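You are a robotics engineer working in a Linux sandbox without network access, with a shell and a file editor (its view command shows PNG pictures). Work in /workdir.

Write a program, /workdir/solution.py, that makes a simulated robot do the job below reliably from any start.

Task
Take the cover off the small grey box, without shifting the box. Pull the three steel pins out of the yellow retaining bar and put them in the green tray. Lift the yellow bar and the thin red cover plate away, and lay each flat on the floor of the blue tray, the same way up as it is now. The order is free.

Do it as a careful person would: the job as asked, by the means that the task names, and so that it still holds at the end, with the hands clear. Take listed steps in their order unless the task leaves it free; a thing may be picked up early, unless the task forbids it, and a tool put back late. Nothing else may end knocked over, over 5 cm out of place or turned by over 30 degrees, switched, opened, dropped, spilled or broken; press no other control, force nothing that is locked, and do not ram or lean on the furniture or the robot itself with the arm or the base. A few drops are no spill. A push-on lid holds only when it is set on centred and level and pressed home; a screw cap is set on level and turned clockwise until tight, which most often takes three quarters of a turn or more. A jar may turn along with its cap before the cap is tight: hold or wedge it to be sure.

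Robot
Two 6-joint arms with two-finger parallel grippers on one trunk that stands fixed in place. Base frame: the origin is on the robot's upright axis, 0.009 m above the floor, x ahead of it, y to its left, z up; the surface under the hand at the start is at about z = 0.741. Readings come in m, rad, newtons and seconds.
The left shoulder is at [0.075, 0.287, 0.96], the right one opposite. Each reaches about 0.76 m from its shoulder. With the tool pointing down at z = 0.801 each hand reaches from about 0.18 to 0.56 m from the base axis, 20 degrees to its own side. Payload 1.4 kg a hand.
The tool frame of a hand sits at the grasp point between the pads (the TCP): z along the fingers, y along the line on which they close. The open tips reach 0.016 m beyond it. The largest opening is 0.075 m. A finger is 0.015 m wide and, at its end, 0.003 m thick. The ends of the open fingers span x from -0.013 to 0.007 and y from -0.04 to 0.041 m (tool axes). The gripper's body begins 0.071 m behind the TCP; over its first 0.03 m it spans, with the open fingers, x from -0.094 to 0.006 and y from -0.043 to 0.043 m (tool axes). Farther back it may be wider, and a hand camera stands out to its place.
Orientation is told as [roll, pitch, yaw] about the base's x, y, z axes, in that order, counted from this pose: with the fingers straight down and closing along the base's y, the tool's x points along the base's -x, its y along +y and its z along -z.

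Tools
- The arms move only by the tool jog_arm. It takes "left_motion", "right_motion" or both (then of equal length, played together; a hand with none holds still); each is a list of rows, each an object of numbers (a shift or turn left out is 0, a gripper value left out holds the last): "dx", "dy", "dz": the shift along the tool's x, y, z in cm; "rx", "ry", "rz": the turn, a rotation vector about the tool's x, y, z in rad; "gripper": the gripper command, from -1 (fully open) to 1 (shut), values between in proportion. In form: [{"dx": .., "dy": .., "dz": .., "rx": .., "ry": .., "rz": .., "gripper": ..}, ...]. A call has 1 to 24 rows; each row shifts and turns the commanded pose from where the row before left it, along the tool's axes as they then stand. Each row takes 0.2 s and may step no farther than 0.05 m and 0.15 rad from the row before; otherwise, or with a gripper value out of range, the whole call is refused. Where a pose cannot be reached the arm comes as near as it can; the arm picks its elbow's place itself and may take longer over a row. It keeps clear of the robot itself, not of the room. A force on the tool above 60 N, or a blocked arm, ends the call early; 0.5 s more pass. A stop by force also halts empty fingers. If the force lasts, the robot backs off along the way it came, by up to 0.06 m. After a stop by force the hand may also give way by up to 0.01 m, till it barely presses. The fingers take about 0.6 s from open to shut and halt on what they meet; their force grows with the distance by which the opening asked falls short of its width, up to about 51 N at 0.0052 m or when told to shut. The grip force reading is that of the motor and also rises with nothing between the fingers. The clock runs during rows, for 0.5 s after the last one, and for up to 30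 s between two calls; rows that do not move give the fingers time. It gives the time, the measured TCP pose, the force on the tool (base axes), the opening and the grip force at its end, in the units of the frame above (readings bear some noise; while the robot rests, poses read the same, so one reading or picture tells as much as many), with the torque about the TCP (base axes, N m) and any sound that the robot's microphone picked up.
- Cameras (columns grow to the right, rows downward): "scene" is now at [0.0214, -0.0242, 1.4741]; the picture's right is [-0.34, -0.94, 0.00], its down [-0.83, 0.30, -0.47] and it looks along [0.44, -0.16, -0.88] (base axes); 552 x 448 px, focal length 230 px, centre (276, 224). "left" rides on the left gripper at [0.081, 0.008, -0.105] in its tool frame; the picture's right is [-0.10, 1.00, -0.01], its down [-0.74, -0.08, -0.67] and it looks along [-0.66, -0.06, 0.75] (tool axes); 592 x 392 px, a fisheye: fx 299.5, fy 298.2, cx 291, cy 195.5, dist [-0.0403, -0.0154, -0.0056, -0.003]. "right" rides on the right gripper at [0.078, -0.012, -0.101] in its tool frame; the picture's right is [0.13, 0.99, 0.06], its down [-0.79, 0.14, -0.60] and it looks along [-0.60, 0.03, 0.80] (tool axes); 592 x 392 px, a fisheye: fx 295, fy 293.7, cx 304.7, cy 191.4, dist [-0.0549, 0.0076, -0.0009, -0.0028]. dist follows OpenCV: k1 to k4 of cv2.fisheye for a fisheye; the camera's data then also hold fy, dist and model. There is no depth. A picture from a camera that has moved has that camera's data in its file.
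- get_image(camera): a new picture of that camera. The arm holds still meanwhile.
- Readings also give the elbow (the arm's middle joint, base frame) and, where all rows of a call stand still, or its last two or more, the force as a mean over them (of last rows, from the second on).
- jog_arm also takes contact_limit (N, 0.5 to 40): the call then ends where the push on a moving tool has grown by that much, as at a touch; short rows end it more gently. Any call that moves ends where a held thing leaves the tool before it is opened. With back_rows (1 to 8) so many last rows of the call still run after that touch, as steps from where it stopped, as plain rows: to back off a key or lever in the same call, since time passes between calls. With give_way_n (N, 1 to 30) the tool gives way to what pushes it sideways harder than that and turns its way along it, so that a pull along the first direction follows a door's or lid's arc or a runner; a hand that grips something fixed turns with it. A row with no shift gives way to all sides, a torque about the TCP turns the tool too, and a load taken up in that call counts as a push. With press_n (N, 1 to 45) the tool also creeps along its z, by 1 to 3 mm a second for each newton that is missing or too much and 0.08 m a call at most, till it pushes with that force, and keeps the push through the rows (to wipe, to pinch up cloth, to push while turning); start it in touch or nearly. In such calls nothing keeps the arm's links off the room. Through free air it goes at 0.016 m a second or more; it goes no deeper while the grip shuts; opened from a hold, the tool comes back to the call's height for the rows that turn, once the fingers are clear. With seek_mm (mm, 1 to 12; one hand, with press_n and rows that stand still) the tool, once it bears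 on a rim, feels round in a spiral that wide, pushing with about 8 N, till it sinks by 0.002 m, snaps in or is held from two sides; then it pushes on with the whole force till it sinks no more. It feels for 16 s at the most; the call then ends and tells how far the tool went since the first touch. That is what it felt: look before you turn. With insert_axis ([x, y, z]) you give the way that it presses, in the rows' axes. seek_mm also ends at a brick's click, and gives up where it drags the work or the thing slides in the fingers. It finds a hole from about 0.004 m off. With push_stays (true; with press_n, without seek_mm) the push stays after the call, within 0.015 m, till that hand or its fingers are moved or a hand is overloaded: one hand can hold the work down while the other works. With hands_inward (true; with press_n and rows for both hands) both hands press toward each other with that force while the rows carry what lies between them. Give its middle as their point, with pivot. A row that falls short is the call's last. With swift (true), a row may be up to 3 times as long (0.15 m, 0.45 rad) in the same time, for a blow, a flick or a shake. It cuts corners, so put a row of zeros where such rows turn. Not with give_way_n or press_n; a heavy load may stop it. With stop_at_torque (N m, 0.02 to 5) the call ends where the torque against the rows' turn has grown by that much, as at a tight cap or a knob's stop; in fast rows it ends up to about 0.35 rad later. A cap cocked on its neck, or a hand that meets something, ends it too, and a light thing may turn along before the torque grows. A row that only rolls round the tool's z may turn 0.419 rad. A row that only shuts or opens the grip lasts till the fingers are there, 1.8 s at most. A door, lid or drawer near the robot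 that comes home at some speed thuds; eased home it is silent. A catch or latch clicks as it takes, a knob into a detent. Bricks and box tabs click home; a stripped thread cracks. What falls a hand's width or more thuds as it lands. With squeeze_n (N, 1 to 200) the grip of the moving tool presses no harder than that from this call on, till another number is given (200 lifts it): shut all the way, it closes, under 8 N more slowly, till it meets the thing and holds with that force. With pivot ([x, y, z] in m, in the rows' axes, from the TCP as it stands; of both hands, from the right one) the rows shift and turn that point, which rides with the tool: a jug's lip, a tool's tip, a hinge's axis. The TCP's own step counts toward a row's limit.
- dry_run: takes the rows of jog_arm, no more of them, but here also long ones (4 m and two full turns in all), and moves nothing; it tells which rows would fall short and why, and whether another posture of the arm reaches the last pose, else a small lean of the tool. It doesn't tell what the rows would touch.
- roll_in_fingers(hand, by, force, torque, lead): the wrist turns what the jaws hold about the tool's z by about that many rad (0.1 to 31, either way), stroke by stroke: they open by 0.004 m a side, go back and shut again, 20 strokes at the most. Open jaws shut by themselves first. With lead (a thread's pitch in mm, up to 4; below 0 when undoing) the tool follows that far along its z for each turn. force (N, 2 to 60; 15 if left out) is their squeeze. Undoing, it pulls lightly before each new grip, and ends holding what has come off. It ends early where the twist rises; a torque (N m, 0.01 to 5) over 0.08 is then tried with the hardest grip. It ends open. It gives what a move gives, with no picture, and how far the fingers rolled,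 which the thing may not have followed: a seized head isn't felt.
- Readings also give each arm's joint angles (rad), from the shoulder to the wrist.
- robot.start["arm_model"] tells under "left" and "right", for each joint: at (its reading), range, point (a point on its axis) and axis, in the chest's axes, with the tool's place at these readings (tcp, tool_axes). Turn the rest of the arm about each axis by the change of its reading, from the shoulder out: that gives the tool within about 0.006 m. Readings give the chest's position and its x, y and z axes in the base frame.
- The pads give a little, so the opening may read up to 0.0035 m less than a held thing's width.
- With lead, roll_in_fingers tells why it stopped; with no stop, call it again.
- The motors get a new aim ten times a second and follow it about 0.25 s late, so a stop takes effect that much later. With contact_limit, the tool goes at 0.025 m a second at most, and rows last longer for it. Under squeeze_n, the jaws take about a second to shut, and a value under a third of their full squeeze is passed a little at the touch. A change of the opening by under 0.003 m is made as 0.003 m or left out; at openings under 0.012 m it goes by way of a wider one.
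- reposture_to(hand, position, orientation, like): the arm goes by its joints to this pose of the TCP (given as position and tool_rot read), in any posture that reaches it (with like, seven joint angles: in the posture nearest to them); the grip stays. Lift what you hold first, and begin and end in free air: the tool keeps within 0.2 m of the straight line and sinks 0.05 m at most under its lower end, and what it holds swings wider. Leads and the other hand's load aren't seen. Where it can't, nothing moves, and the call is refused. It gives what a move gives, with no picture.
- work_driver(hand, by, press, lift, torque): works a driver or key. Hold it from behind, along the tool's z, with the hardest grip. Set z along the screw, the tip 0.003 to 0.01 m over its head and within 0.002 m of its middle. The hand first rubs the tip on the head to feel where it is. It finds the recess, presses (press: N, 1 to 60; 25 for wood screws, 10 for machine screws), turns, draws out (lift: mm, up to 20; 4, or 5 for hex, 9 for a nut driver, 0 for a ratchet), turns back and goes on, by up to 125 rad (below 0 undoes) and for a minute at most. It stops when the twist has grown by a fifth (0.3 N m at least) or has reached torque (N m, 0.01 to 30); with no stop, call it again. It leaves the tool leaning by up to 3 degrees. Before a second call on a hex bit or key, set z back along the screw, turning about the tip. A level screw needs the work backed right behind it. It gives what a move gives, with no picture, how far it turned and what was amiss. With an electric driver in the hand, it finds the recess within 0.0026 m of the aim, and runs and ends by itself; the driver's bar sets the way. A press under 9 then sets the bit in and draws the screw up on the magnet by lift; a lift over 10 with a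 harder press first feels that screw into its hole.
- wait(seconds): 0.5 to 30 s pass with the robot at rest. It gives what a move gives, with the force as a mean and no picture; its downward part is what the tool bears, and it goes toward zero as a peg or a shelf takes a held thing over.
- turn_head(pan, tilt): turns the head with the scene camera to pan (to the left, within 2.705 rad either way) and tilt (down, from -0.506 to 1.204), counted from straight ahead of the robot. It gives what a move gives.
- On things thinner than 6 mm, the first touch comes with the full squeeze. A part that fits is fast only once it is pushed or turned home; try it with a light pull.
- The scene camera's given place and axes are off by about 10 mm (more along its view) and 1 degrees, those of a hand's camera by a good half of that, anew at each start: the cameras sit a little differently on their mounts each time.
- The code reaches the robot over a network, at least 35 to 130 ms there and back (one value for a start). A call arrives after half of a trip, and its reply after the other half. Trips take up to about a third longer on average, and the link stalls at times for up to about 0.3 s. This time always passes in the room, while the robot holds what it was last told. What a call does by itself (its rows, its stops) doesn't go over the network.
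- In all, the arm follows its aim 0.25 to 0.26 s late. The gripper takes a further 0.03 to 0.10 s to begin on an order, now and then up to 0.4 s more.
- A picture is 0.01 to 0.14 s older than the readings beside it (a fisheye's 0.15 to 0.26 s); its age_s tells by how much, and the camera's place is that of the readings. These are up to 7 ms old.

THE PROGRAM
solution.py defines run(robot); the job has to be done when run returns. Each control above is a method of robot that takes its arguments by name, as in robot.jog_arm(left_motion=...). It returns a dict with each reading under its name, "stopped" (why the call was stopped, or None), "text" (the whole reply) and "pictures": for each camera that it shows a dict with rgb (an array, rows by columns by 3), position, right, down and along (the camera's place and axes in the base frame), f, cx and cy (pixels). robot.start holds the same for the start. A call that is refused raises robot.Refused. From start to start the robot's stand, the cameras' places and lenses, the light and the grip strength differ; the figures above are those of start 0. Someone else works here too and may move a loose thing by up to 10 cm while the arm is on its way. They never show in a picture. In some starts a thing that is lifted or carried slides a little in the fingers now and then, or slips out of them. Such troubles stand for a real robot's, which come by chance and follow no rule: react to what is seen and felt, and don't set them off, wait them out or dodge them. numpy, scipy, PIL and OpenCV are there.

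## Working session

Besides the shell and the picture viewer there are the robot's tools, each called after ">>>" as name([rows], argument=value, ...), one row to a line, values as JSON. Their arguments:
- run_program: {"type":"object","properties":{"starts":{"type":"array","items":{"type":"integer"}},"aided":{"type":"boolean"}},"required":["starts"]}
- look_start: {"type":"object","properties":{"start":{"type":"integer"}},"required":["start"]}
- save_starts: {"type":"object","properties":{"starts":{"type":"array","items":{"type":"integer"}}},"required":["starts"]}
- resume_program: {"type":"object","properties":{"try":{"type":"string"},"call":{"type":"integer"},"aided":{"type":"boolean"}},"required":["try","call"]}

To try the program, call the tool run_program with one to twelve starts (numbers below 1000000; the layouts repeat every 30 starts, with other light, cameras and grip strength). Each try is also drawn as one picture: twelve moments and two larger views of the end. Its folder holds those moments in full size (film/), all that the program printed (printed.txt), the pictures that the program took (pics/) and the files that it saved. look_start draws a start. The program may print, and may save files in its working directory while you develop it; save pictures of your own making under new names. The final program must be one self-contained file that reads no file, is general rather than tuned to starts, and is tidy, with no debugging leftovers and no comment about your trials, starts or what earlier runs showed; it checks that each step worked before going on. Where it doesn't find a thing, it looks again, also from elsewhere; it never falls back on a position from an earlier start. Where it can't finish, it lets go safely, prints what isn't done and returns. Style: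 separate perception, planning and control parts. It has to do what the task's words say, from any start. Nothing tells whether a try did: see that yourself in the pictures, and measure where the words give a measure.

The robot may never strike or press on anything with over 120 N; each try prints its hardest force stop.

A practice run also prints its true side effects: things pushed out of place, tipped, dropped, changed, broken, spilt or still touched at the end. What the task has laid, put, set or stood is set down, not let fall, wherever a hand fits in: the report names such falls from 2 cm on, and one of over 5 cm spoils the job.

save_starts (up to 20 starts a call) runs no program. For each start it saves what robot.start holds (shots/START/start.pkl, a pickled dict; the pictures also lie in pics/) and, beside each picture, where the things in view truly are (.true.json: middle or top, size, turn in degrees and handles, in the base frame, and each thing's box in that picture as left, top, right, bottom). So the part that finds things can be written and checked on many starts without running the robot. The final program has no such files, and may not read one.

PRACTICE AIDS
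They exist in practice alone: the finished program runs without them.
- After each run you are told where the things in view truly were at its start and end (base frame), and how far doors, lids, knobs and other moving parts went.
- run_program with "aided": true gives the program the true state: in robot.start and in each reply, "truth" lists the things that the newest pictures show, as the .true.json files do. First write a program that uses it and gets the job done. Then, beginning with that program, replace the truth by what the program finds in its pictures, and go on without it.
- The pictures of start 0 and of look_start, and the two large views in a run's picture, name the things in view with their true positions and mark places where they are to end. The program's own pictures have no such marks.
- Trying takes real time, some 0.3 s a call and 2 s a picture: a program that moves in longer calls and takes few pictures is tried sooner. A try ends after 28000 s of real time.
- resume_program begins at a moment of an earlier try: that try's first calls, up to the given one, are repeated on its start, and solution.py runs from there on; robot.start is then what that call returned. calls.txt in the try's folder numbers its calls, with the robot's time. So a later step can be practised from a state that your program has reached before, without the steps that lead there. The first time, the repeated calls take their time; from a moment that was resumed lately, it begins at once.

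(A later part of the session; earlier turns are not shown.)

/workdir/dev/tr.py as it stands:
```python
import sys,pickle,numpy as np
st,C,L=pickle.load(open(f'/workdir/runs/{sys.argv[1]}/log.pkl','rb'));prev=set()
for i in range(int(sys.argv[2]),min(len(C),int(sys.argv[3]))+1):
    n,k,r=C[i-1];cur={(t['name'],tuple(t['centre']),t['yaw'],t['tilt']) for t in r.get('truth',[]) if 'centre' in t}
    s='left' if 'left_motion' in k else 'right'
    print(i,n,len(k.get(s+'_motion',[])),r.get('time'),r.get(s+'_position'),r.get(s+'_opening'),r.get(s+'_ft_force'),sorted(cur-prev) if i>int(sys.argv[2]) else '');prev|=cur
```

View /workdir/v/b7205.png

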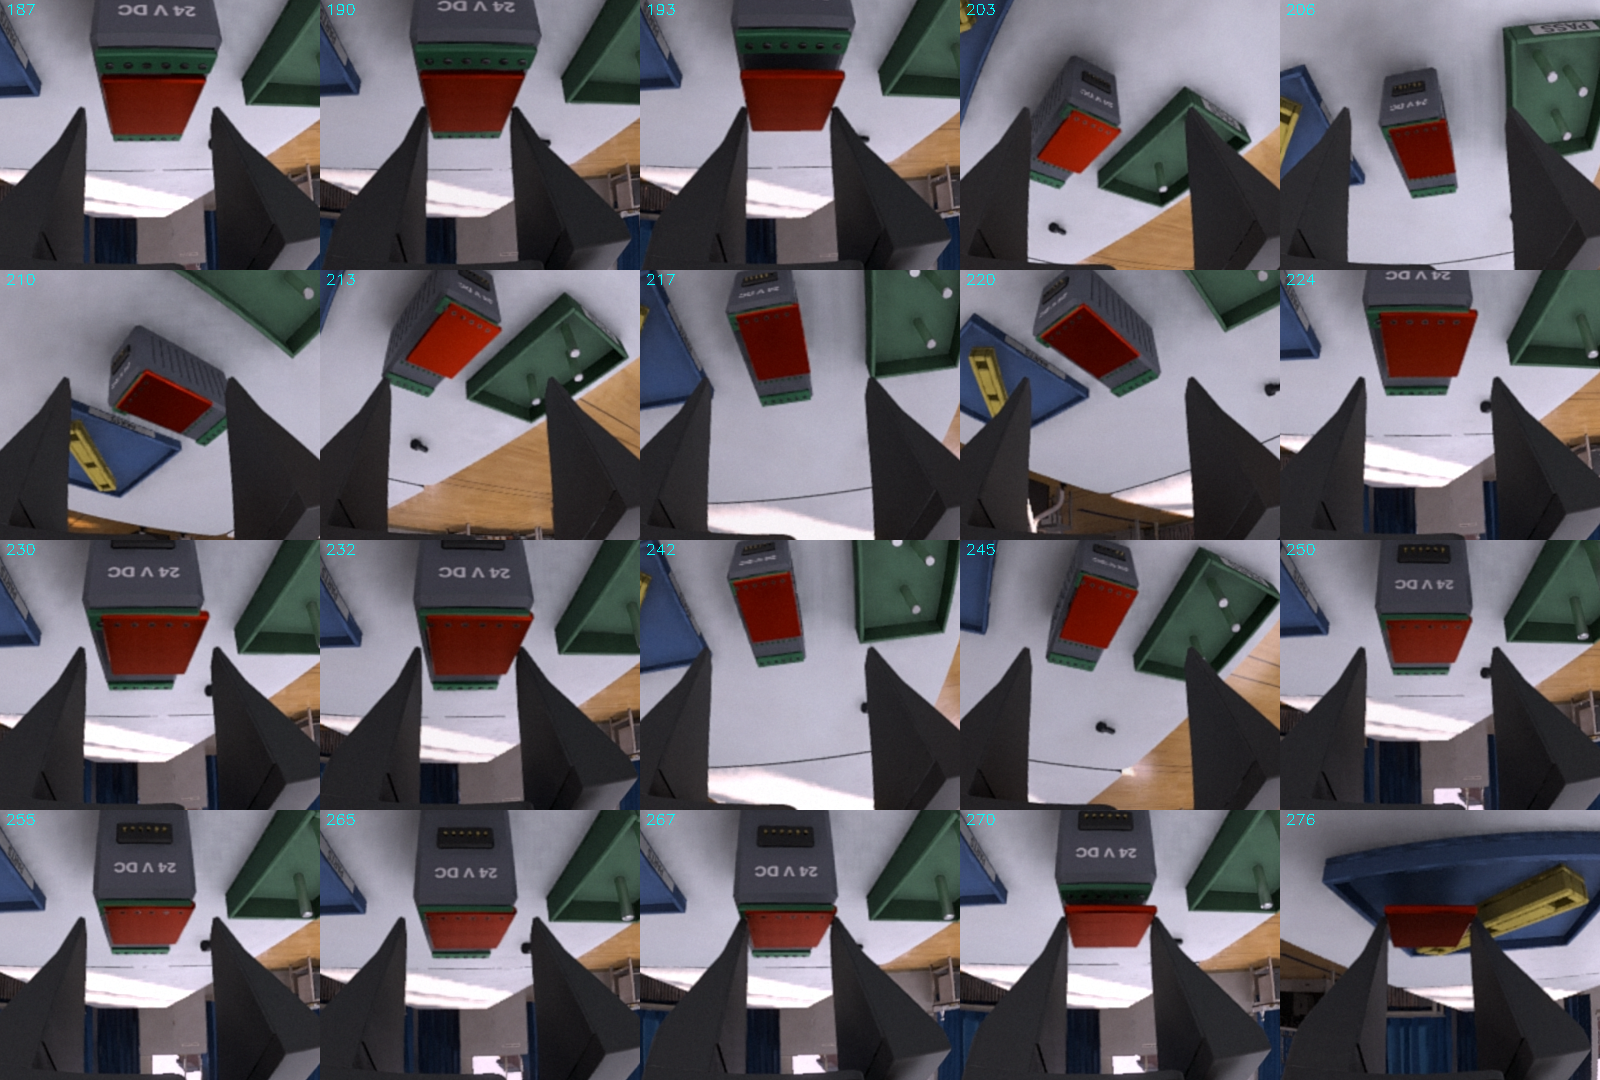

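```bash
cd /workdir && for a in "026_start148 146 156" "026_start151 120 131" "026_start149 238 248" "031_start177 224 233"; do echo == $a; OMP_NUM_THREADS=1 python3 dev/tr.py $a | cut -c1-260; set -- $a; awk -v a=$2 -v b=$3 '{n=substr($1,2)+0} n>=a-12&&n<=b' runs/$1/log.txt | cut -c1-200; done
```

```text
== 026_start148 146 156
146 get_image 0 None None None None 
147 jog_arm 3 231.5 [0.4908, -0.0173, 0.8419] 0.0248 [-1.0, 0.5, 0.5] []
148 get_image 0 None None None None []
149 jog_arm 7 233.8 [0.488, -0.0195, 0.8451] 0.0248 [-2.0, -1.8, -1.9] [('dowel pin holder', (0.492, -0.031, 0.821), -136.0, 1)]
150 wait 0 234.9 [0.488, -0.0196, 0.8451] 0.0248 [-0.9, -0.1, -2.8] [('dowel pin holder', (0.493, -0.031, 0.821), -136.0, 1)]
151 get_image 0 None None None None []
152 jog_arm 24 240.0 [0.424, -0.0837, 0.8577] 0.0 [0.0, -0.7, 0.2] [('blank plate', (0.497, -0.028, 0.808), -136.0, 0), ('controller module', (0.498, -0.027, 0.776), -46.0, 0), ('dowel pin holder', (0.418, -0.148, 0.759), -135.0, 90)]
153 reposture_to 0 240.8 [0.4238, -0.0834, 0.8577] 0.0 [0.2, -0.9, 0.4] []
154 jog_arm 2 241.8 [0.4238, -0.0833, 0.8577] 0.008 [0.5, -0.8, 0.2] []
155 jog_arm 12 244.8 [0.4253, -0.0828, 0.89] 0.008 [-0.3, 0.0, -0.2] []
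156 wait 0 245.9 [0.4253, -0.0828, 0.89] 0.008 [0.2, -0.1, 0.7] []
[136 t211] look 32 ['step', 'place', 'look']  | gre:0.92/181 blu:0.33/3 gre:0.79/82 red:0.94/36 yel:0.97/102 pin1:0.89/87 pin2:0.86/66 pin3:0.86/78
[136 t211] plan_pick yellow bar right cost 4.07 w 25/45 lean 20/20 head 43/-2 grip [-2.5  0.  13.4] spot [-6.  0.  5.] yaw -45 tilt 0 q3 1.28/0.93 cpu 1.4
[140 t221] look 33 ['pick', 'approach', 'look'] MISSING pin 2 | gre:0.98/129 blu:0.98/113 gre:0.90/159 red:0.97/73 yel:0.82/158 pin1:0.74/58 pin2:0.33/52 pin3:0.41/46
[143 t225] look 34 ['pick', 'approach', 'look'] MISSING pin 3 | gre:0.98/137 blu:0.97/120 gre:0.80/153 red:0.96/71 yel:0.73/164 pin1:0.79/63 pin2:0.46/57 pin3:0.33/46
[145 t229] CREEP 1.5 [ 2.1 -0.   2.3 -0.3 -0.3  0.1] [ 0.9  0.3  1.  -0.3 -0.2 -0.1]
[146 t229] look 35 ['pick', 'approach', 'look'] MISSING pin 3 | gre:0.96/137 blu:0.98/125 gre:0.79/153 red:0.68/62 yel:0.79/164 pin1:0.75/63 pin2:0.47/57 pin3:0.35/46
[147 t232] shut [(0.0248, 21.5)]
[147 t232] SHUT 25 [ 0.8  0.2  1.3 -0.2 -0.2 -0. ] [ 0.6  0.4  1.2 -0.3 -0.2  0. ] 0.0248
[148 t232] look 36 ['take', 'pick', 'look']  | gre:0.97/137 blu:0.98/125 gre:0.91/139 red:0.61/44 yel:0.85/93 pin1:0.76/63 pin2:0.42/57 pin3:0.43/46
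[151 t235] look 37 ['take', 'pick', 'look'] MISSING pin 2 | gre:0.98/133 blu:0.98/133 gre:0.94/120 red:0.60/43 yel:0.84/94 pin1:0.75/61 pin2:0.38/55 pin3:0.40/45
[151 t235] plan_place yellow bar right cost 3.28 w 25/25 lean 19/20 head 43/3 grip [-1.4 -0.  14.8] spot [0. 0. 5.] yaw -40 tilt 0 q3 1.24/0.83 cpu 0.9
[152 t240] STOPPED stopped in row 10 (right hand): the held thing left the tool; the commanded pose is now the measured one
[153 t241] PRINT Trouble: stopped in row 10 (right hand): the held thing left the tool; the commanded pose is now the measured one
== 026_start151 120 131
120 wait 0 191.5 [0.509, -0.0356, 0.8287] 0.0449 [1.1, 0.9, -0.1] 
121 get_image 0 None None None None []
122 jog_arm 3 194.2 [0.5087, -0.0357, 0.8288] 0.0246 [-2.8, -1.1, 0.5] [('dowel pin holder', (0.511, -0.031, 0.813), -93.0, 0)]
123 get_image 0 None None None None []
124 jog_arm 7 196.5 [0.5052, -0.0377, 0.8303] 0.0246 [-4.1, 0.4, -0.3] [('dowel pin holder', (0.507, -0.033, 0.814), -93.0, 1)]
125 wait 0 197.7 [0.5051, -0.0375, 0.8304] 0.0246 [0.0, 0.3, -1.0] []
126 get_image 0 None None None None []
127 jog_arm 24 201.9 [0.4968, -0.1517, 0.8406] 0.0041 [-1.7, 1.8, -1.3] [('blank plate', (0.513, -0.03, 0.803), -93.0, 0), ('controller module', (0.513, -0.029, 0.771), -4.0, 0), ('dowel pin holder', (0.492, -0.122, 0.784), -97.0, 32)]
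128 reposture_to 0 202.7 [0.4964, -0.1514, 0.8403] 0.0 [-0.5, 0.0, -0.6] []
129 jog_arm 2 203.9 [0.4965, -0.1515, 0.8403] 0.008 [0.2, 0.3, -0.1] []
130 jog_arm 12 207.2 [0.4974, -0.1522, 0.8725] 0.008 [-5.2, -0.7, -0.9] []
131 wait 0 208.2 [0.4973, -0.1528, 0.8723] 0.008 [-0.4, -0.5, 0.2] []
[108 t169] look 29 ['step', 'place', 'look']  | gre:1.00/115 blu:1.00/39 gre:1.00/33 red:- yel:1.00/1 pin1:- pin2:0.91/66 pin3:0.80/35
[113 t176] look 30 ['step', 'place', 'look']  | gre:1.00/124 blu:- gre:1.00/51 red:1.00/27 yel:0.86/72 pin1:0.83/48 pin2:0.74/19 pin3:0.76/86
[113 t176] plan_pick yellow bar right cost 7.02 w 25/45 lean 45/45 head 87/42 grip [-5.4  0.  12.3] spot [-6.  0.  5.] yaw -45 tilt 0 q3 1.38/0.72 cpu 1.1
[118 t187] look 31 ['pick', 'approach', 'look']  | gre:1.00/112 blu:0.99/99 gre:0.99/85 red:1.00/79 yel:0.96/166 pin1:0.94/69 pin2:0.84/58 pin3:0.25/4
[121 t192] look 32 ['pick', 'approach', 'look']  | gre:1.00/109 blu:0.99/109 gre:0.92/120 red:1.00/2 yel:0.99/163 pin1:0.92/72 pin2:0.68/60 pin3:0.92/36
[122 t194] shut [(0.0246, 21.4)]
[122 t194] SHUT 25 [-0.4  1.5  1.8 -0.1  0.3 -0.1] [-0.4  1.8  2.3  0.1  0.1 -0.1] 0.0246
[123 t194] look 33 ['take', 'pick', 'look']  | gre:1.00/109 blu:0.99/109 gre:0.97/115 red:0.91/11 yel:0.92/78 pin1:0.92/72 pin2:0.77/60 pin3:0.92/36
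[126 t198] look 34 ['take', 'pick', 'look']  | gre:1.00/108 blu:0.99/110 gre:0.94/100 red:0.93/42 yel:0.99/78 pin1:0.94/72 pin2:0.78/60 pin3:0.95/40
[126 t198] plan_place yellow bar right cost 4.67 w 25/25 lean 44/45 head 86/42 grip [-6.   0.3 14.2] spot [-6.  0.  5.] yaw -45 tilt 0 q3 1.37/0.72 cpu 0.7
[127 t202] STOPPED stopped in row 12 (right hand): the held thing left the tool; the commanded pose is now the measured one
[128 t203] PRINT Trouble: stopped in row 12 (right hand): the held thing left the tool; the commanded pose is now the measured one
== 026_start149 238 248
238 jog_arm 6 364.7 [0.5122, -0.0095, 0.8272] 0.0597 [-2.0, -1.3, 2.6] 
239 wait 0 365.8 [0.512, -0.0091, 0.8274] 0.0597 [-3.2, -2.5, -0.4] []
240 jog_arm 6 367.5 [0.5119, -0.0088, 0.8273] 0.0597 [1.6, -0.3, -1.5] []
241 wait 0 368.6 [0.512, -0.0089, 0.8271] 0.0597 [-3.0, -2.0, 0.6] []
242 get_image 0 None None None None []
243 jog_arm 6 370.7 [0.5122, -0.0084, 0.8261] 0.0597 [-2.2, -1.3, -0.7] []
244 wait 0 371.8 [0.5122, -0.0083, 0.8263] 0.0597 [2.0, 0.2, 0.2] []
245 get_image 0 None None None None []
246 jog_arm 3 374.6 [0.5121, -0.0081, 0.8263] 0.0393 [0.3, 0.1, -0.7] [('blank plate', (0.515, -0.009, 0.81), -135.0, 0), ('controller module', (0.518, -0.01, 0.778), -46.0, 0)]
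247 get_image 0 None None None None []
248 jog_arm 7 377.0 [0.5106, -0.0085, 0.8334] 0.0393 [4.7, 2.6, -0.2] [('blank plate', (0.513, -0.009, 0.817), -136.0, 0)]
[227 t350] CREEP 0.6 [-3.4  0.5 -1.8  0.   0.1 -0.1] [-0.8 -0.   1.5  0.  -0.3  0.2]
[229 t353] CREEP 0.6 [-0.8 -0.   1.5  0.  -0.3  0.2] [-2.1  0.5 -0.9  0.1 -0.2 -0.1]
[231 t356] CREEP 0.6 [-2.1  0.5 -0.9  0.1 -0.2 -0.1] [-2.3 -0.1 -0.4  0.   0.   0. ]
[234 t360] CREEP 0.6 [-2.3 -0.1 -0.4  0.   0.   0. ] [-0.1 -0.6  1.5 -0.2 -0.5 -0.1]
[235 t360] look 56 ['pick', 'approach', 'look']  | gre:1.00/124 blu:0.99/109 gre:0.87/164 red:1.00/118 yel:1.00/126 pin1:0.97/30 pin2:0.84/58 pin3:0.91/67
[237 t363] CREEP 0.6 [-0.6 -0.8  1.7 -0.3 -0.6 -0.1] [-0.4 -0.4  0.7  0.  -0.3 -0.2]
[239 t366] CREEP 0.6 [-0.4 -0.4  0.7  0.  -0.3 -0.2] [-1.7 -0.3  0.8 -0.   0.1 -0. ]
[241 t369] CREEP 0.6 [-1.7 -0.3  0.8 -0.   0.1 -0. ] [-1.6 -0.1  0.5  0.  -0.   0. ]
[242 t369] look 57 ['pick', 'approach', 'look']  | gre:1.00/125 blu:0.98/111 gre:0.87/163 red:1.00/114 yel:1.00/127 pin1:0.97/30 pin2:0.78/58 pin3:0.93/67
[244 t372] CREEP 0.6 [-2.  -0.3  1.1 -0.1 -0.  -0. ] [-1.1 -0.5  0.  -0.1 -0.3  0. ]
[245 t372] look 58 ['pick', 'approach', 'look']  | gre:1.00/125 blu:0.99/110 gre:0.87/165 red:1.00/116 yel:1.00/127 pin1:0.97/30 pin2:0.86/58 pin3:0.85/67
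[246 t375] shut [(0.0393, 13.8)]
[246 t375] SHUT 15 [-1.7 -0.3 -0.  -0.2 -0.3 -0. ] [-1.4 -0.2 -0.3 -0.  -0.2  0.1] 0.0393
[247 t375] look 59 ['take', 'pick', 'look'] MISSING grey box | gre:1.00/125 blu:0.99/110 gre:0.17/140 red:0.98/63 yel:1.00/126 pin1:0.97/30 pin2:0.88/58 pin3:0.88/67
== 031_start177 224 233
224 get_image 0 None None None None 
225 jog_arm 6 369.6 [0.5307, -0.0834, 0.7842] 0.0749 [11.8, 5.6, -1.4] []
226 wait 0 370.7 [0.5305, -0.0841, 0.7836] 0.0749 [6.7, 2.4, -1.3] []
227 wait 0 371.8 [0.5305, -0.0841, 0.7836] 0.0749 [4.2, 2.5, -1.1] []
228 jog_arm 6 373.6 [0.532, -0.0832, 0.788] 0.0749 [6.2, 3.0, -0.3] []
229 wait 0 374.6 [0.5319, -0.0834, 0.7878] 0.0749 [3.7, 1.9, 1.0] []
230 jog_arm 8 376.9 [0.5324, -0.0843, 0.7716] 0.0749 [12.0, 3.0, 3.3] [('controller module', (0.514, -0.01, 0.779), -45.0, 0)]
231 wait 0 378.0 [0.5321, -0.0843, 0.7711] 0.0749 [7.4, 3.2, -0.2] []
232 get_image 0 None None None None []
233 jog_arm 6 380.2 [0.5317, -0.0847, 0.7737] 0.0749 [0.1, 0.1, -0.1] []
[212 t342] look 59 ['search', 'look_at', 'look']  | gre:1.00/60 blu:0.87/188 gre:0.94/130 yel:1.00/142 pin1:0.93/28 pin2:0.85/40 pin3:0.86/36
[215 t348] look 60 ['search', 'look_at', 'look']  | gre:1.00/93 blu:0.94/147 gre:0.91/152 yel:1.00/122 pin1:0.82/34 pin2:0.92/48 pin3:0.82/60
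[218 t352] look 61 ['search', 'look_at', 'look']  | gre:1.00/43 blu:0.95/144 gre:1.00/178 yel:1.00/114 pin1:- pin2:- pin3:-
[218 t352] LOCATE red plate [542.8 -91.2   8.3] yaw 42 tilt 27 sure 3.9 cpu 2.2 [([0.538, -0.088, 0.759], -136.0, 24)]
[218 t352] plan_pick red plate right cost 9.30 w 60/75 lean 8/35 head 132/28 grip [ 0.   1.  16.4] spot [42. 30. -1.] yaw -105 tilt 0 q3 0.43/0.76 cpu 0.4
[219 t357] EASED 6.0 0.023 step 0.1
[224 t367] look 62 ['pick', 'approach', 'look']  | gre:1.00/9 blu:0.99/108 gre:0.75/75 red:1.00/120 yel:1.00/91 pin1:- pin2:- pin3:-
[227 t372] CREEP 6.0 [-0.9 -5.3  1.1  1.   2.5 -0.8] [ 0.9  3.4 -5.   1.1 -0.2 -0.2]
[229 t375] CREEP 6.0 [ 0.9  3.4 -5.   1.1 -0.2 -0.2] [ 0.5  1.9 -0.8  0.6 -0.3  0. ]
[232 t378] look 63 ['pick', 'approach', 'look'] MISSING grey box | gre:1.00/7 blu:1.00/106 gre:0.38/61 red:1.00/126 yel:1.00/95 pin1:- pin2:- pin3:-
```

>>> run_program(starts=[7210,7211,7212,7213,7214,7215,7216,7217,7218,7219])

```text
start 7210: the program ran to its end; ended at 300 s after 189 calls; force stops 0; side effects: none; picture: runs/034_start7210/film.png
truly, at the start (base frame, m): dowel pin middle [0.563, 0.058, 0.845], turned -133.0 degrees; pass tray top [0.43, 0.107, 0.763], turned -43.0 degrees; dowel pin middle [0.525, 0.018, 0.845], turned -133.0 degrees; dowel pin middle [0.487, -0.023, 0.845], turned -133.0 degrees; dowel pin holder middle [0.525, 0.018, 0.831], turned -133.0 degrees; workpiece tray top [0.641, -0.092, 0.763], turned -133.0 degrees; blank plate middle [0.525, 0.018, 0.821], turned -133.0 degrees; controller module middle [0.525, 0.018, 0.789], turned -43.0 degrees; pass tray middle [0.43, 0.107, 0.771], turned -43.0 degrees; cap screw middle [0.563, 0.199, 0.766], turned -154.0 degrees
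truly, at the end (base frame, m): dowel pin middle [0.458, 0.125, 0.781], turned -136.0 degrees; pass tray top [0.43, 0.107, 0.763], turned -43.0 degrees; dowel pin middle [0.379, 0.091, 0.781], turned -134.0 degrees; dowel pin middle [0.414, 0.089, 0.781], turned -134.0 degrees; dowel pin holder middle [0.637, -0.096, 0.771], turned -178.0 degrees; workpiece tray top [0.641, -0.092, 0.763], turned -133.0 degrees; blank plate middle [0.638, -0.045, 0.765], turned -134.0 degrees; controller module middle [0.525, 0.018, 0.789], turned -43.0 degrees; pass tray middle [0.43, 0.107, 0.771], turned -43.0 degrees; cap screw middle [0.563, 0.199, 0.766], turned -154.0 degrees
Done: the pins are in the green tray, and the bar and the plate lie flat in the blue tray.

start 7211: the program ran to its end; ended at 286 s after 189 calls; force stops 0; side effects: none; picture: runs/034_start7211/film.png
truly, at the start (base frame, m): dowel pin middle [0.505, 0.05, 0.832], turned -130.0 degrees; pass tray top [0.37, 0.091, 0.75], turned -40.0 degrees; dowel pin middle [0.433, -0.036, 0.832], turned -130.0 degrees; dowel pin holder middle [0.469, 0.007, 0.818], turned -130.0 degrees; workpiece tray top [0.592, -0.096, 0.75], turned -130.0 degrees; blank plate middle [0.469, 0.007, 0.808], turned -130.0 degrees; controller module middle [0.469, 0.007, 0.776], turned -40.0 degrees; pass tray middle [0.37, 0.091, 0.758], turned -40.0 degrees; cap screw middle [0.575, 0.184, 0.753], turned -154.0 degrees; workpiece tray middle [0.592, -0.096, 0.753], turned -130.0 degrees
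truly, at the end (base frame, m): dowel pin middle [0.395, 0.109, 0.768], turned -130.0 degrees; pass tray top [0.37, 0.091, 0.75], turned -40.0 degrees; dowel pin middle [0.358, 0.114, 0.768], turned -130.0 degrees; dowel pin middle [0.353, 0.073, 0.768], turned -130.0 degrees; dowel pin holder middle [0.588, -0.1, 0.758], turned -174.0 degrees; workpiece tray top [0.592, -0.096, 0.75], turned -130.0 degrees; blank plate middle [0.585, -0.047, 0.752], turned -130.0 degrees; controller module middle [0.469, 0.007, 0.776], turned -40.0 degrees; pass tray middle [0.37, 0.091, 0.758], turned -40.0 degrees; cap screw middle [0.575, 0.184, 0.753], turned -154.0 degrees
Done: the pins are in the green tray, and the bar and the plate lie flat in the blue tray.

start 7212: the program ran to its end; ended at 370 s after 220 calls; force stops 0; side effects: none; picture: runs/034_start7212/film.png
truly, at the start (base frame, m): dowel pin middle [0.553, 0.032, 0.837], turned -137.0 degrees; pass tray top [0.423, 0.089, 0.755], turned -47.0 degrees; dowel pin middle [0.512, -0.006, 0.837], turned -137.0 degrees; dowel pin middle [0.471, -0.044, 0.837], turned -137.0 degrees; dowel pin holder middle [0.512, -0.006, 0.823], turned -137.0 degrees; workpiece tray top [0.621, -0.123, 0.755], turned -137.0 degrees; blank plate middle [0.512, -0.006, 0.813], turned -137.0 degrees; controller module middle [0.512, -0.006, 0.781], turned -47.0 degrees; pass tray middle [0.423, 0.089, 0.763], turned -47.0 degrees; workpiece tray middle [0.621, -0.123, 0.758], turned -137.0 degrees; cap screw middle [0.676, 0.221, 0.758], turned -167.0 degrees
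truly, at the end (base frame, m): dowel pin middle [0.441, 0.107, 0.773], turned -138.0 degrees; pass tray top [0.423, 0.089, 0.755], turned -47.0 degrees; dowel pin middle [0.407, 0.109, 0.773], turned -139.0 degrees; dowel pin middle [0.401, 0.069, 0.773], turned -137.0 degrees; dowel pin holder middle [0.622, -0.123, 0.763], turned -177.0 degrees; workpiece tray top [0.621, -0.123, 0.755], turned -137.0 degrees; blank plate middle [0.618, -0.175, 0.757], turned -152.0 degrees; controller module middle [0.512, -0.006, 0.781], turned -47.0 degrees; pass tray middle [0.423, 0.089, 0.763], turned -47.0 degrees
Trouble: the red plate does not show where it was
Done: the pins are in the green tray, and the bar and the plate lie flat in the blue tray.

start 7213: the program ran to its end; ended at 294 s after 188 calls; force stops 0; side effects: none; picture: runs/034_start7213/film.png
truly, at the start (base frame, m): dowel pin middle [0.525, 0.04, 0.831], turned -130.0 degrees; pass tray top [0.389, 0.081, 0.749], turned -40.0 degrees; dowel pin middle [0.453, -0.046, 0.831], turned -130.0 degrees; dowel pin holder middle [0.489, -0.003, 0.817], turned -130.0 degrees; workpiece tray top [0.612, -0.105, 0.749], turned -130.0 degrees; blank plate middle [0.489, -0.003, 0.807], turned -130.0 degrees; controller module middle [0.489, -0.003, 0.775], turned -40.0 degrees; pass tray middle [0.389, 0.081, 0.757], turned -40.0 degrees; cap screw middle [0.52, 0.241, 0.752], turned -153.0 degrees; workpiece tray middle [0.612, -0.105, 0.752], turned -130.0 degrees
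truly, at the end (base frame, m): dowel pin middle [0.409, 0.105, 0.767], turned -130.0 degrees; pass tray top [0.389, 0.081, 0.749], turned -40.0 degrees; dowel pin middle [0.341, 0.059, 0.767], turned -136.0 degrees; dowel pin middle [0.376, 0.062, 0.767], turned -130.0 degrees; dowel pin holder middle [0.609, -0.108, 0.757], turned -174.0 degrees; workpiece tray top [0.612, -0.105, 0.749], turned -130.0 degrees; blank plate middle [0.609, -0.053, 0.751], turned -129.0 degrees; controller module middle [0.489, -0.003, 0.775], turned -40.0 degrees; cap screw middle [0.52, 0.241, 0.752], turned -153.0 degrees; pass tray middle [0.389, 0.081, 0.757], turned -40.0 degrees
Done: the pins are in the green tray, and the bar and the plate lie flat in the blue tray.

start 7214: the program ran to its end; ended at 361 s after 225 calls; force stops 0; side effects: none; picture: runs/034_start7214/film.png
truly, at the start (base frame, m): pass tray top [0.393, 0.048, 0.749], turned -48.0 degrees; dowel pin middle [0.481, -0.048, 0.831], turned -138.0 degrees; dowel pin middle [0.439, -0.086, 0.831], turned -138.0 degrees; dowel pin holder middle [0.481, -0.048, 0.817], turned -138.0 degrees; workpiece tray top [0.589, -0.166, 0.749], turned -138.0 degrees; blank plate middle [0.481, -0.048, 0.807], turned -138.0 degrees; controller module middle [0.481, -0.048, 0.775], turned -48.0 degrees; pass tray middle [0.393, 0.048, 0.758], turned -48.0 degrees; cap screw middle [0.63, 0.188, 0.752], turned 168.0 degrees; workpiece tray middle [0.589, -0.166, 0.752], turned -138.0 degrees
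truly, at the end (base frame, m): dowel pin middle [0.397, 0.061, 0.754], turned -63.0 degrees; pass tray top [0.393, 0.048, 0.749], turned -48.0 degrees; dowel pin middle [0.377, -0.002, 0.767], turned -167.0 degrees; dowel pin middle [0.376, 0.032, 0.767], turned -138.0 degrees; dowel pin holder middle [0.598, -0.171, 0.757], turned -172.0 degrees; workpiece tray top [0.589, -0.166, 0.749], turned -138.0 degrees; blank plate middle [0.589, -0.123, 0.751], turned -168.0 degrees; controller module middle [0.481, -0.048, 0.775], turned -48.0 degrees; pass tray middle [0.393, 0.048, 0.758], turned -48.0 degrees; workpiece tray middle [0.589, -0.166, 0.752], turned -138.0 degrees
Done: the pins are in the green tray, and the bar and the plate lie flat in the blue tray.

start 7215: the program ran to its end; ended at 325 s after 205 calls; force stops 0; side effects: none; picture: runs/034_start7215/film.png
truly, at the start (base frame, m): dowel pin middle [0.514, 0.025, 0.839], turned -95.0 degrees; pass tray top [0.379, -0.02, 0.757], turned -5.0 degrees; dowel pin middle [0.509, -0.031, 0.839], turned -95.0 degrees; dowel pin middle [0.504, -0.087, 0.839], turned -95.0 degrees; dowel pin holder middle [0.509, -0.031, 0.825], turned -95.0 degrees; workpiece tray top [0.668, -0.044, 0.757], turned -95.0 degrees; blank plate middle [0.509, -0.031, 0.815], turned -95.0 degrees; controller module middle [0.509, -0.031, 0.783], turned -5.0 degrees; pass tray middle [0.379, -0.02, 0.766], turned -5.0 degrees; cap screw middle [0.466, 0.157, 0.76], turned -56.0 degrees; workpiece tray middle [0.668, -0.044, 0.76], turned -95.0 degrees
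truly, at the end (base frame, m): dowel pin middle [0.382, 0.011, 0.775], turned -96.0 degrees; pass tray top [0.379, -0.02, 0.757], turned -5.0 degrees; dowel pin middle [0.351, -0.066, 0.775], turned -94.0 degrees; dowel pin middle [0.381, -0.044, 0.775], turned -94.0 degrees; dowel pin holder middle [0.67, -0.049, 0.765], turned -140.0 degrees; workpiece tray top [0.668, -0.044, 0.757], turned -95.0 degrees; blank plate middle [0.639, -0.015, 0.759], turned -140.0 degrees; controller module middle [0.509, -0.031, 0.783], turned -5.0 degrees; cap screw middle [0.466, 0.157, 0.76], turned -56.0 degrees; pass tray middle [0.379, -0.02, 0.766], turned -5.0 degrees
Done: the pins are in the green tray, and the bar and the plate lie flat in the blue tray.

start 7216: the program ran to its end; ended at 307 s after 193 calls; force stops 0; side effects: none; picture: runs/034_start7216/film.png
truly, at the start (base frame, m): dowel pin middle [0.534, 0.061, 0.845], turned -129.0 degrees; pass tray top [0.398, 0.098, 0.763], turned -39.0 degrees; dowel pin holder middle [0.499, 0.017, 0.831], turned -129.0 degrees; workpiece tray top [0.624, -0.083, 0.763], turned -129.0 degrees; blank plate middle [0.499, 0.017, 0.821], turned -129.0 degrees; controller module middle [0.499, 0.017, 0.789], turned -39.0 degrees; pass tray middle [0.398, 0.098, 0.771], turned -39.0 degrees; cap screw middle [0.643, 0.254, 0.766], turned -70.0 degrees; workpiece tray middle [0.624, -0.083, 0.766], turned -129.0 degrees
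truly, at the end (base frame, m): dowel pin middle [0.414, 0.116, 0.781], turned -129.0 degrees; pass tray top [0.398, 0.098, 0.763], turned -39.0 degrees; dowel pin middle [0.38, 0.113, 0.781], turned -129.0 degrees; dowel pin middle [0.379, 0.073, 0.781], turned -129.0 degrees; dowel pin holder middle [0.622, -0.089, 0.771], turned -174.0 degrees; workpiece tray top [0.624, -0.083, 0.763], turned -129.0 degrees; blank plate middle [0.618, -0.034, 0.765], turned -128.0 degrees; controller module middle [0.499, 0.017, 0.789], turned -39.0 degrees; pass tray middle [0.398, 0.098, 0.771], turned -39.0 degrees; cap screw middle [0.643, 0.254, 0.766], turned -70.0 degrees
Done: the pins are in the green tray, and the bar and the plate lie flat in the blue tray.

start 7217: the program ran to its end; ended at 303 s after 183 calls; force stops 0; side effects: none; picture: runs/034_start7217/film.png
truly, at the start (base frame, m): dowel pin middle [0.519, 0.031, 0.827], turned -136.0 degrees; pass tray top [0.388, 0.084, 0.745], turned -46.0 degrees; dowel pin middle [0.438, -0.048, 0.827], turned -136.0 degrees; dowel pin holder middle [0.479, -0.009, 0.813], turned -136.0 degrees; workpiece tray top [0.59, -0.123, 0.745], turned -136.0 degrees; blank plate middle [0.479, -0.009, 0.803], turned -136.0 degrees; controller module middle [0.479, -0.009, 0.771], turned -46.0 degrees; pass tray middle [0.388, 0.084, 0.754], turned -46.0 degrees; cap screw middle [0.615, 0.196, 0.749], turned -153.0 degrees; workpiece tray middle [0.59, -0.123, 0.748], turned -136.0 degrees
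truly, at the end (base frame, m): dowel pin middle [0.41, 0.106, 0.763], turned -136.0 degrees; pass tray top [0.388, 0.084, 0.745], turned -46.0 degrees; dowel pin middle [0.372, 0.033, 0.763], turned -136.0 degrees; dowel pin middle [0.371, 0.07, 0.763], turned -136.0 degrees; dowel pin holder middle [0.587, -0.127, 0.753], turned 179.0 degrees; workpiece tray top [0.59, -0.123, 0.745], turned -136.0 degrees; blank plate middle [0.591, -0.073, 0.747], turned -136.0 degrees; controller module middle [0.479, -0.009, 0.771], turned -46.0 degrees; pass tray middle [0.388, 0.084, 0.754], turned -46.0 degrees; cap screw middle [0.615, 0.196, 0.749], turned -153.0 degrees
Done: the pins are in the green tray, and the bar and the plate lie flat in the blue tray.

start 7218: the program ran to its end; ended at 314 s after 196 calls; force stops 0; side effects: none; picture: runs/034_start7218/film.png
truly, at the start (base frame, m): dowel pin middle [0.541, 0.016, 0.829], turned -136.0 degrees; pass tray top [0.411, 0.072, 0.747], turned -46.0 degrees; dowel pin middle [0.501, -0.022, 0.829], turned -136.0 degrees; dowel pin middle [0.46, -0.061, 0.829], turned -136.0 degrees; dowel pin holder middle [0.501, -0.022, 0.815], turned -136.0 degrees; workpiece tray top [0.611, -0.138, 0.747], turned -136.0 degrees; blank plate middle [0.501, -0.022, 0.805], turned -136.0 degrees; controller module middle [0.501, -0.022, 0.773], turned -46.0 degrees; pass tray middle [0.411, 0.072, 0.755], turned -46.0 degrees; workpiece tray middle [0.611, -0.138, 0.75], turned -136.0 degrees; cap screw middle [0.584, 0.223, 0.75], turned -90.0 degrees
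truly, at the end (base frame, m): dowel pin middle [0.443, 0.091, 0.765], turned -137.0 degrees; pass tray top [0.411, 0.072, 0.747], turned -46.0 degrees; dowel pin middle [0.406, 0.087, 0.765], turned -106.0 degrees; dowel pin middle [0.394, 0.056, 0.765], turned -134.0 degrees; dowel pin holder middle [0.613, -0.136, 0.755], turned -176.0 degrees; workpiece tray top [0.611, -0.138, 0.747], turned -136.0 degrees; blank plate middle [0.602, -0.185, 0.749], turned -142.0 degrees; controller module middle [0.501, -0.022, 0.773], turned -46.0 degrees; pass tray middle [0.411, 0.072, 0.755], turned -46.0 degrees; cap screw middle [0.584, 0.223, 0.75], turned -90.0 degrees
Trouble: stopped in row 12 (right hand): the held thing left the tool; the commanded pose is now the measured one
Done: the pins are in the green tray, and the bar and the plate lie flat in the blue tray.
Not checked: the plate slipped out on the way, and its two faces look alike.

start 7219: the program ran to its end; ended at 292 s after 189 calls; force stops 0; side effects: none; picture: runs/034_start7219/film.png
truly, at the start (base frame, m): dowel pin middle [0.49, 0.062, 0.84], turned -130.0 degrees; pass tray top [0.355, 0.103, 0.758], turned -40.0 degrees; dowel pin middle [0.454, 0.019, 0.84], turned -130.0 degrees; dowel pin middle [0.418, -0.024, 0.84], turned -130.0 degrees; dowel pin holder middle [0.454, 0.019, 0.826], turned -130.0 degrees; workpiece tray top [0.576, -0.084, 0.758], turned -130.0 degrees; blank plate middle [0.454, 0.019, 0.816], turned -130.0 degrees; controller module middle [0.454, 0.019, 0.784], turned -40.0 degrees; pass tray middle [0.355, 0.103, 0.767], turned -40.0 degrees; workpiece tray middle [0.576, -0.084, 0.761], turned -130.0 degrees
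truly, at the end (base frame, m): dowel pin middle [0.376, 0.129, 0.776], turned -130.0 degrees; pass tray top [0.355, 0.103, 0.758], turned -40.0 degrees; dowel pin middle [0.307, 0.081, 0.776], turned -131.0 degrees; dowel pin middle [0.342, 0.085, 0.776], turned -130.0 degrees; dowel pin holder middle [0.574, -0.088, 0.766], turned -175.0 degrees; workpiece tray top [0.576, -0.084, 0.758], turned -130.0 degrees; blank plate middle [0.572, -0.034, 0.76], turned -130.0 degrees; controller module middle [0.454, 0.019, 0.784], turned -40.0 degrees; pass tray middle [0.355, 0.103, 0.767], turned -40.0 degrees; cap screw middle [0.588, 0.258, 0.761], turned -150.0 degrees
Done: the pins are in the green tray, and the bar and the plate lie flat in the blue tray.
```

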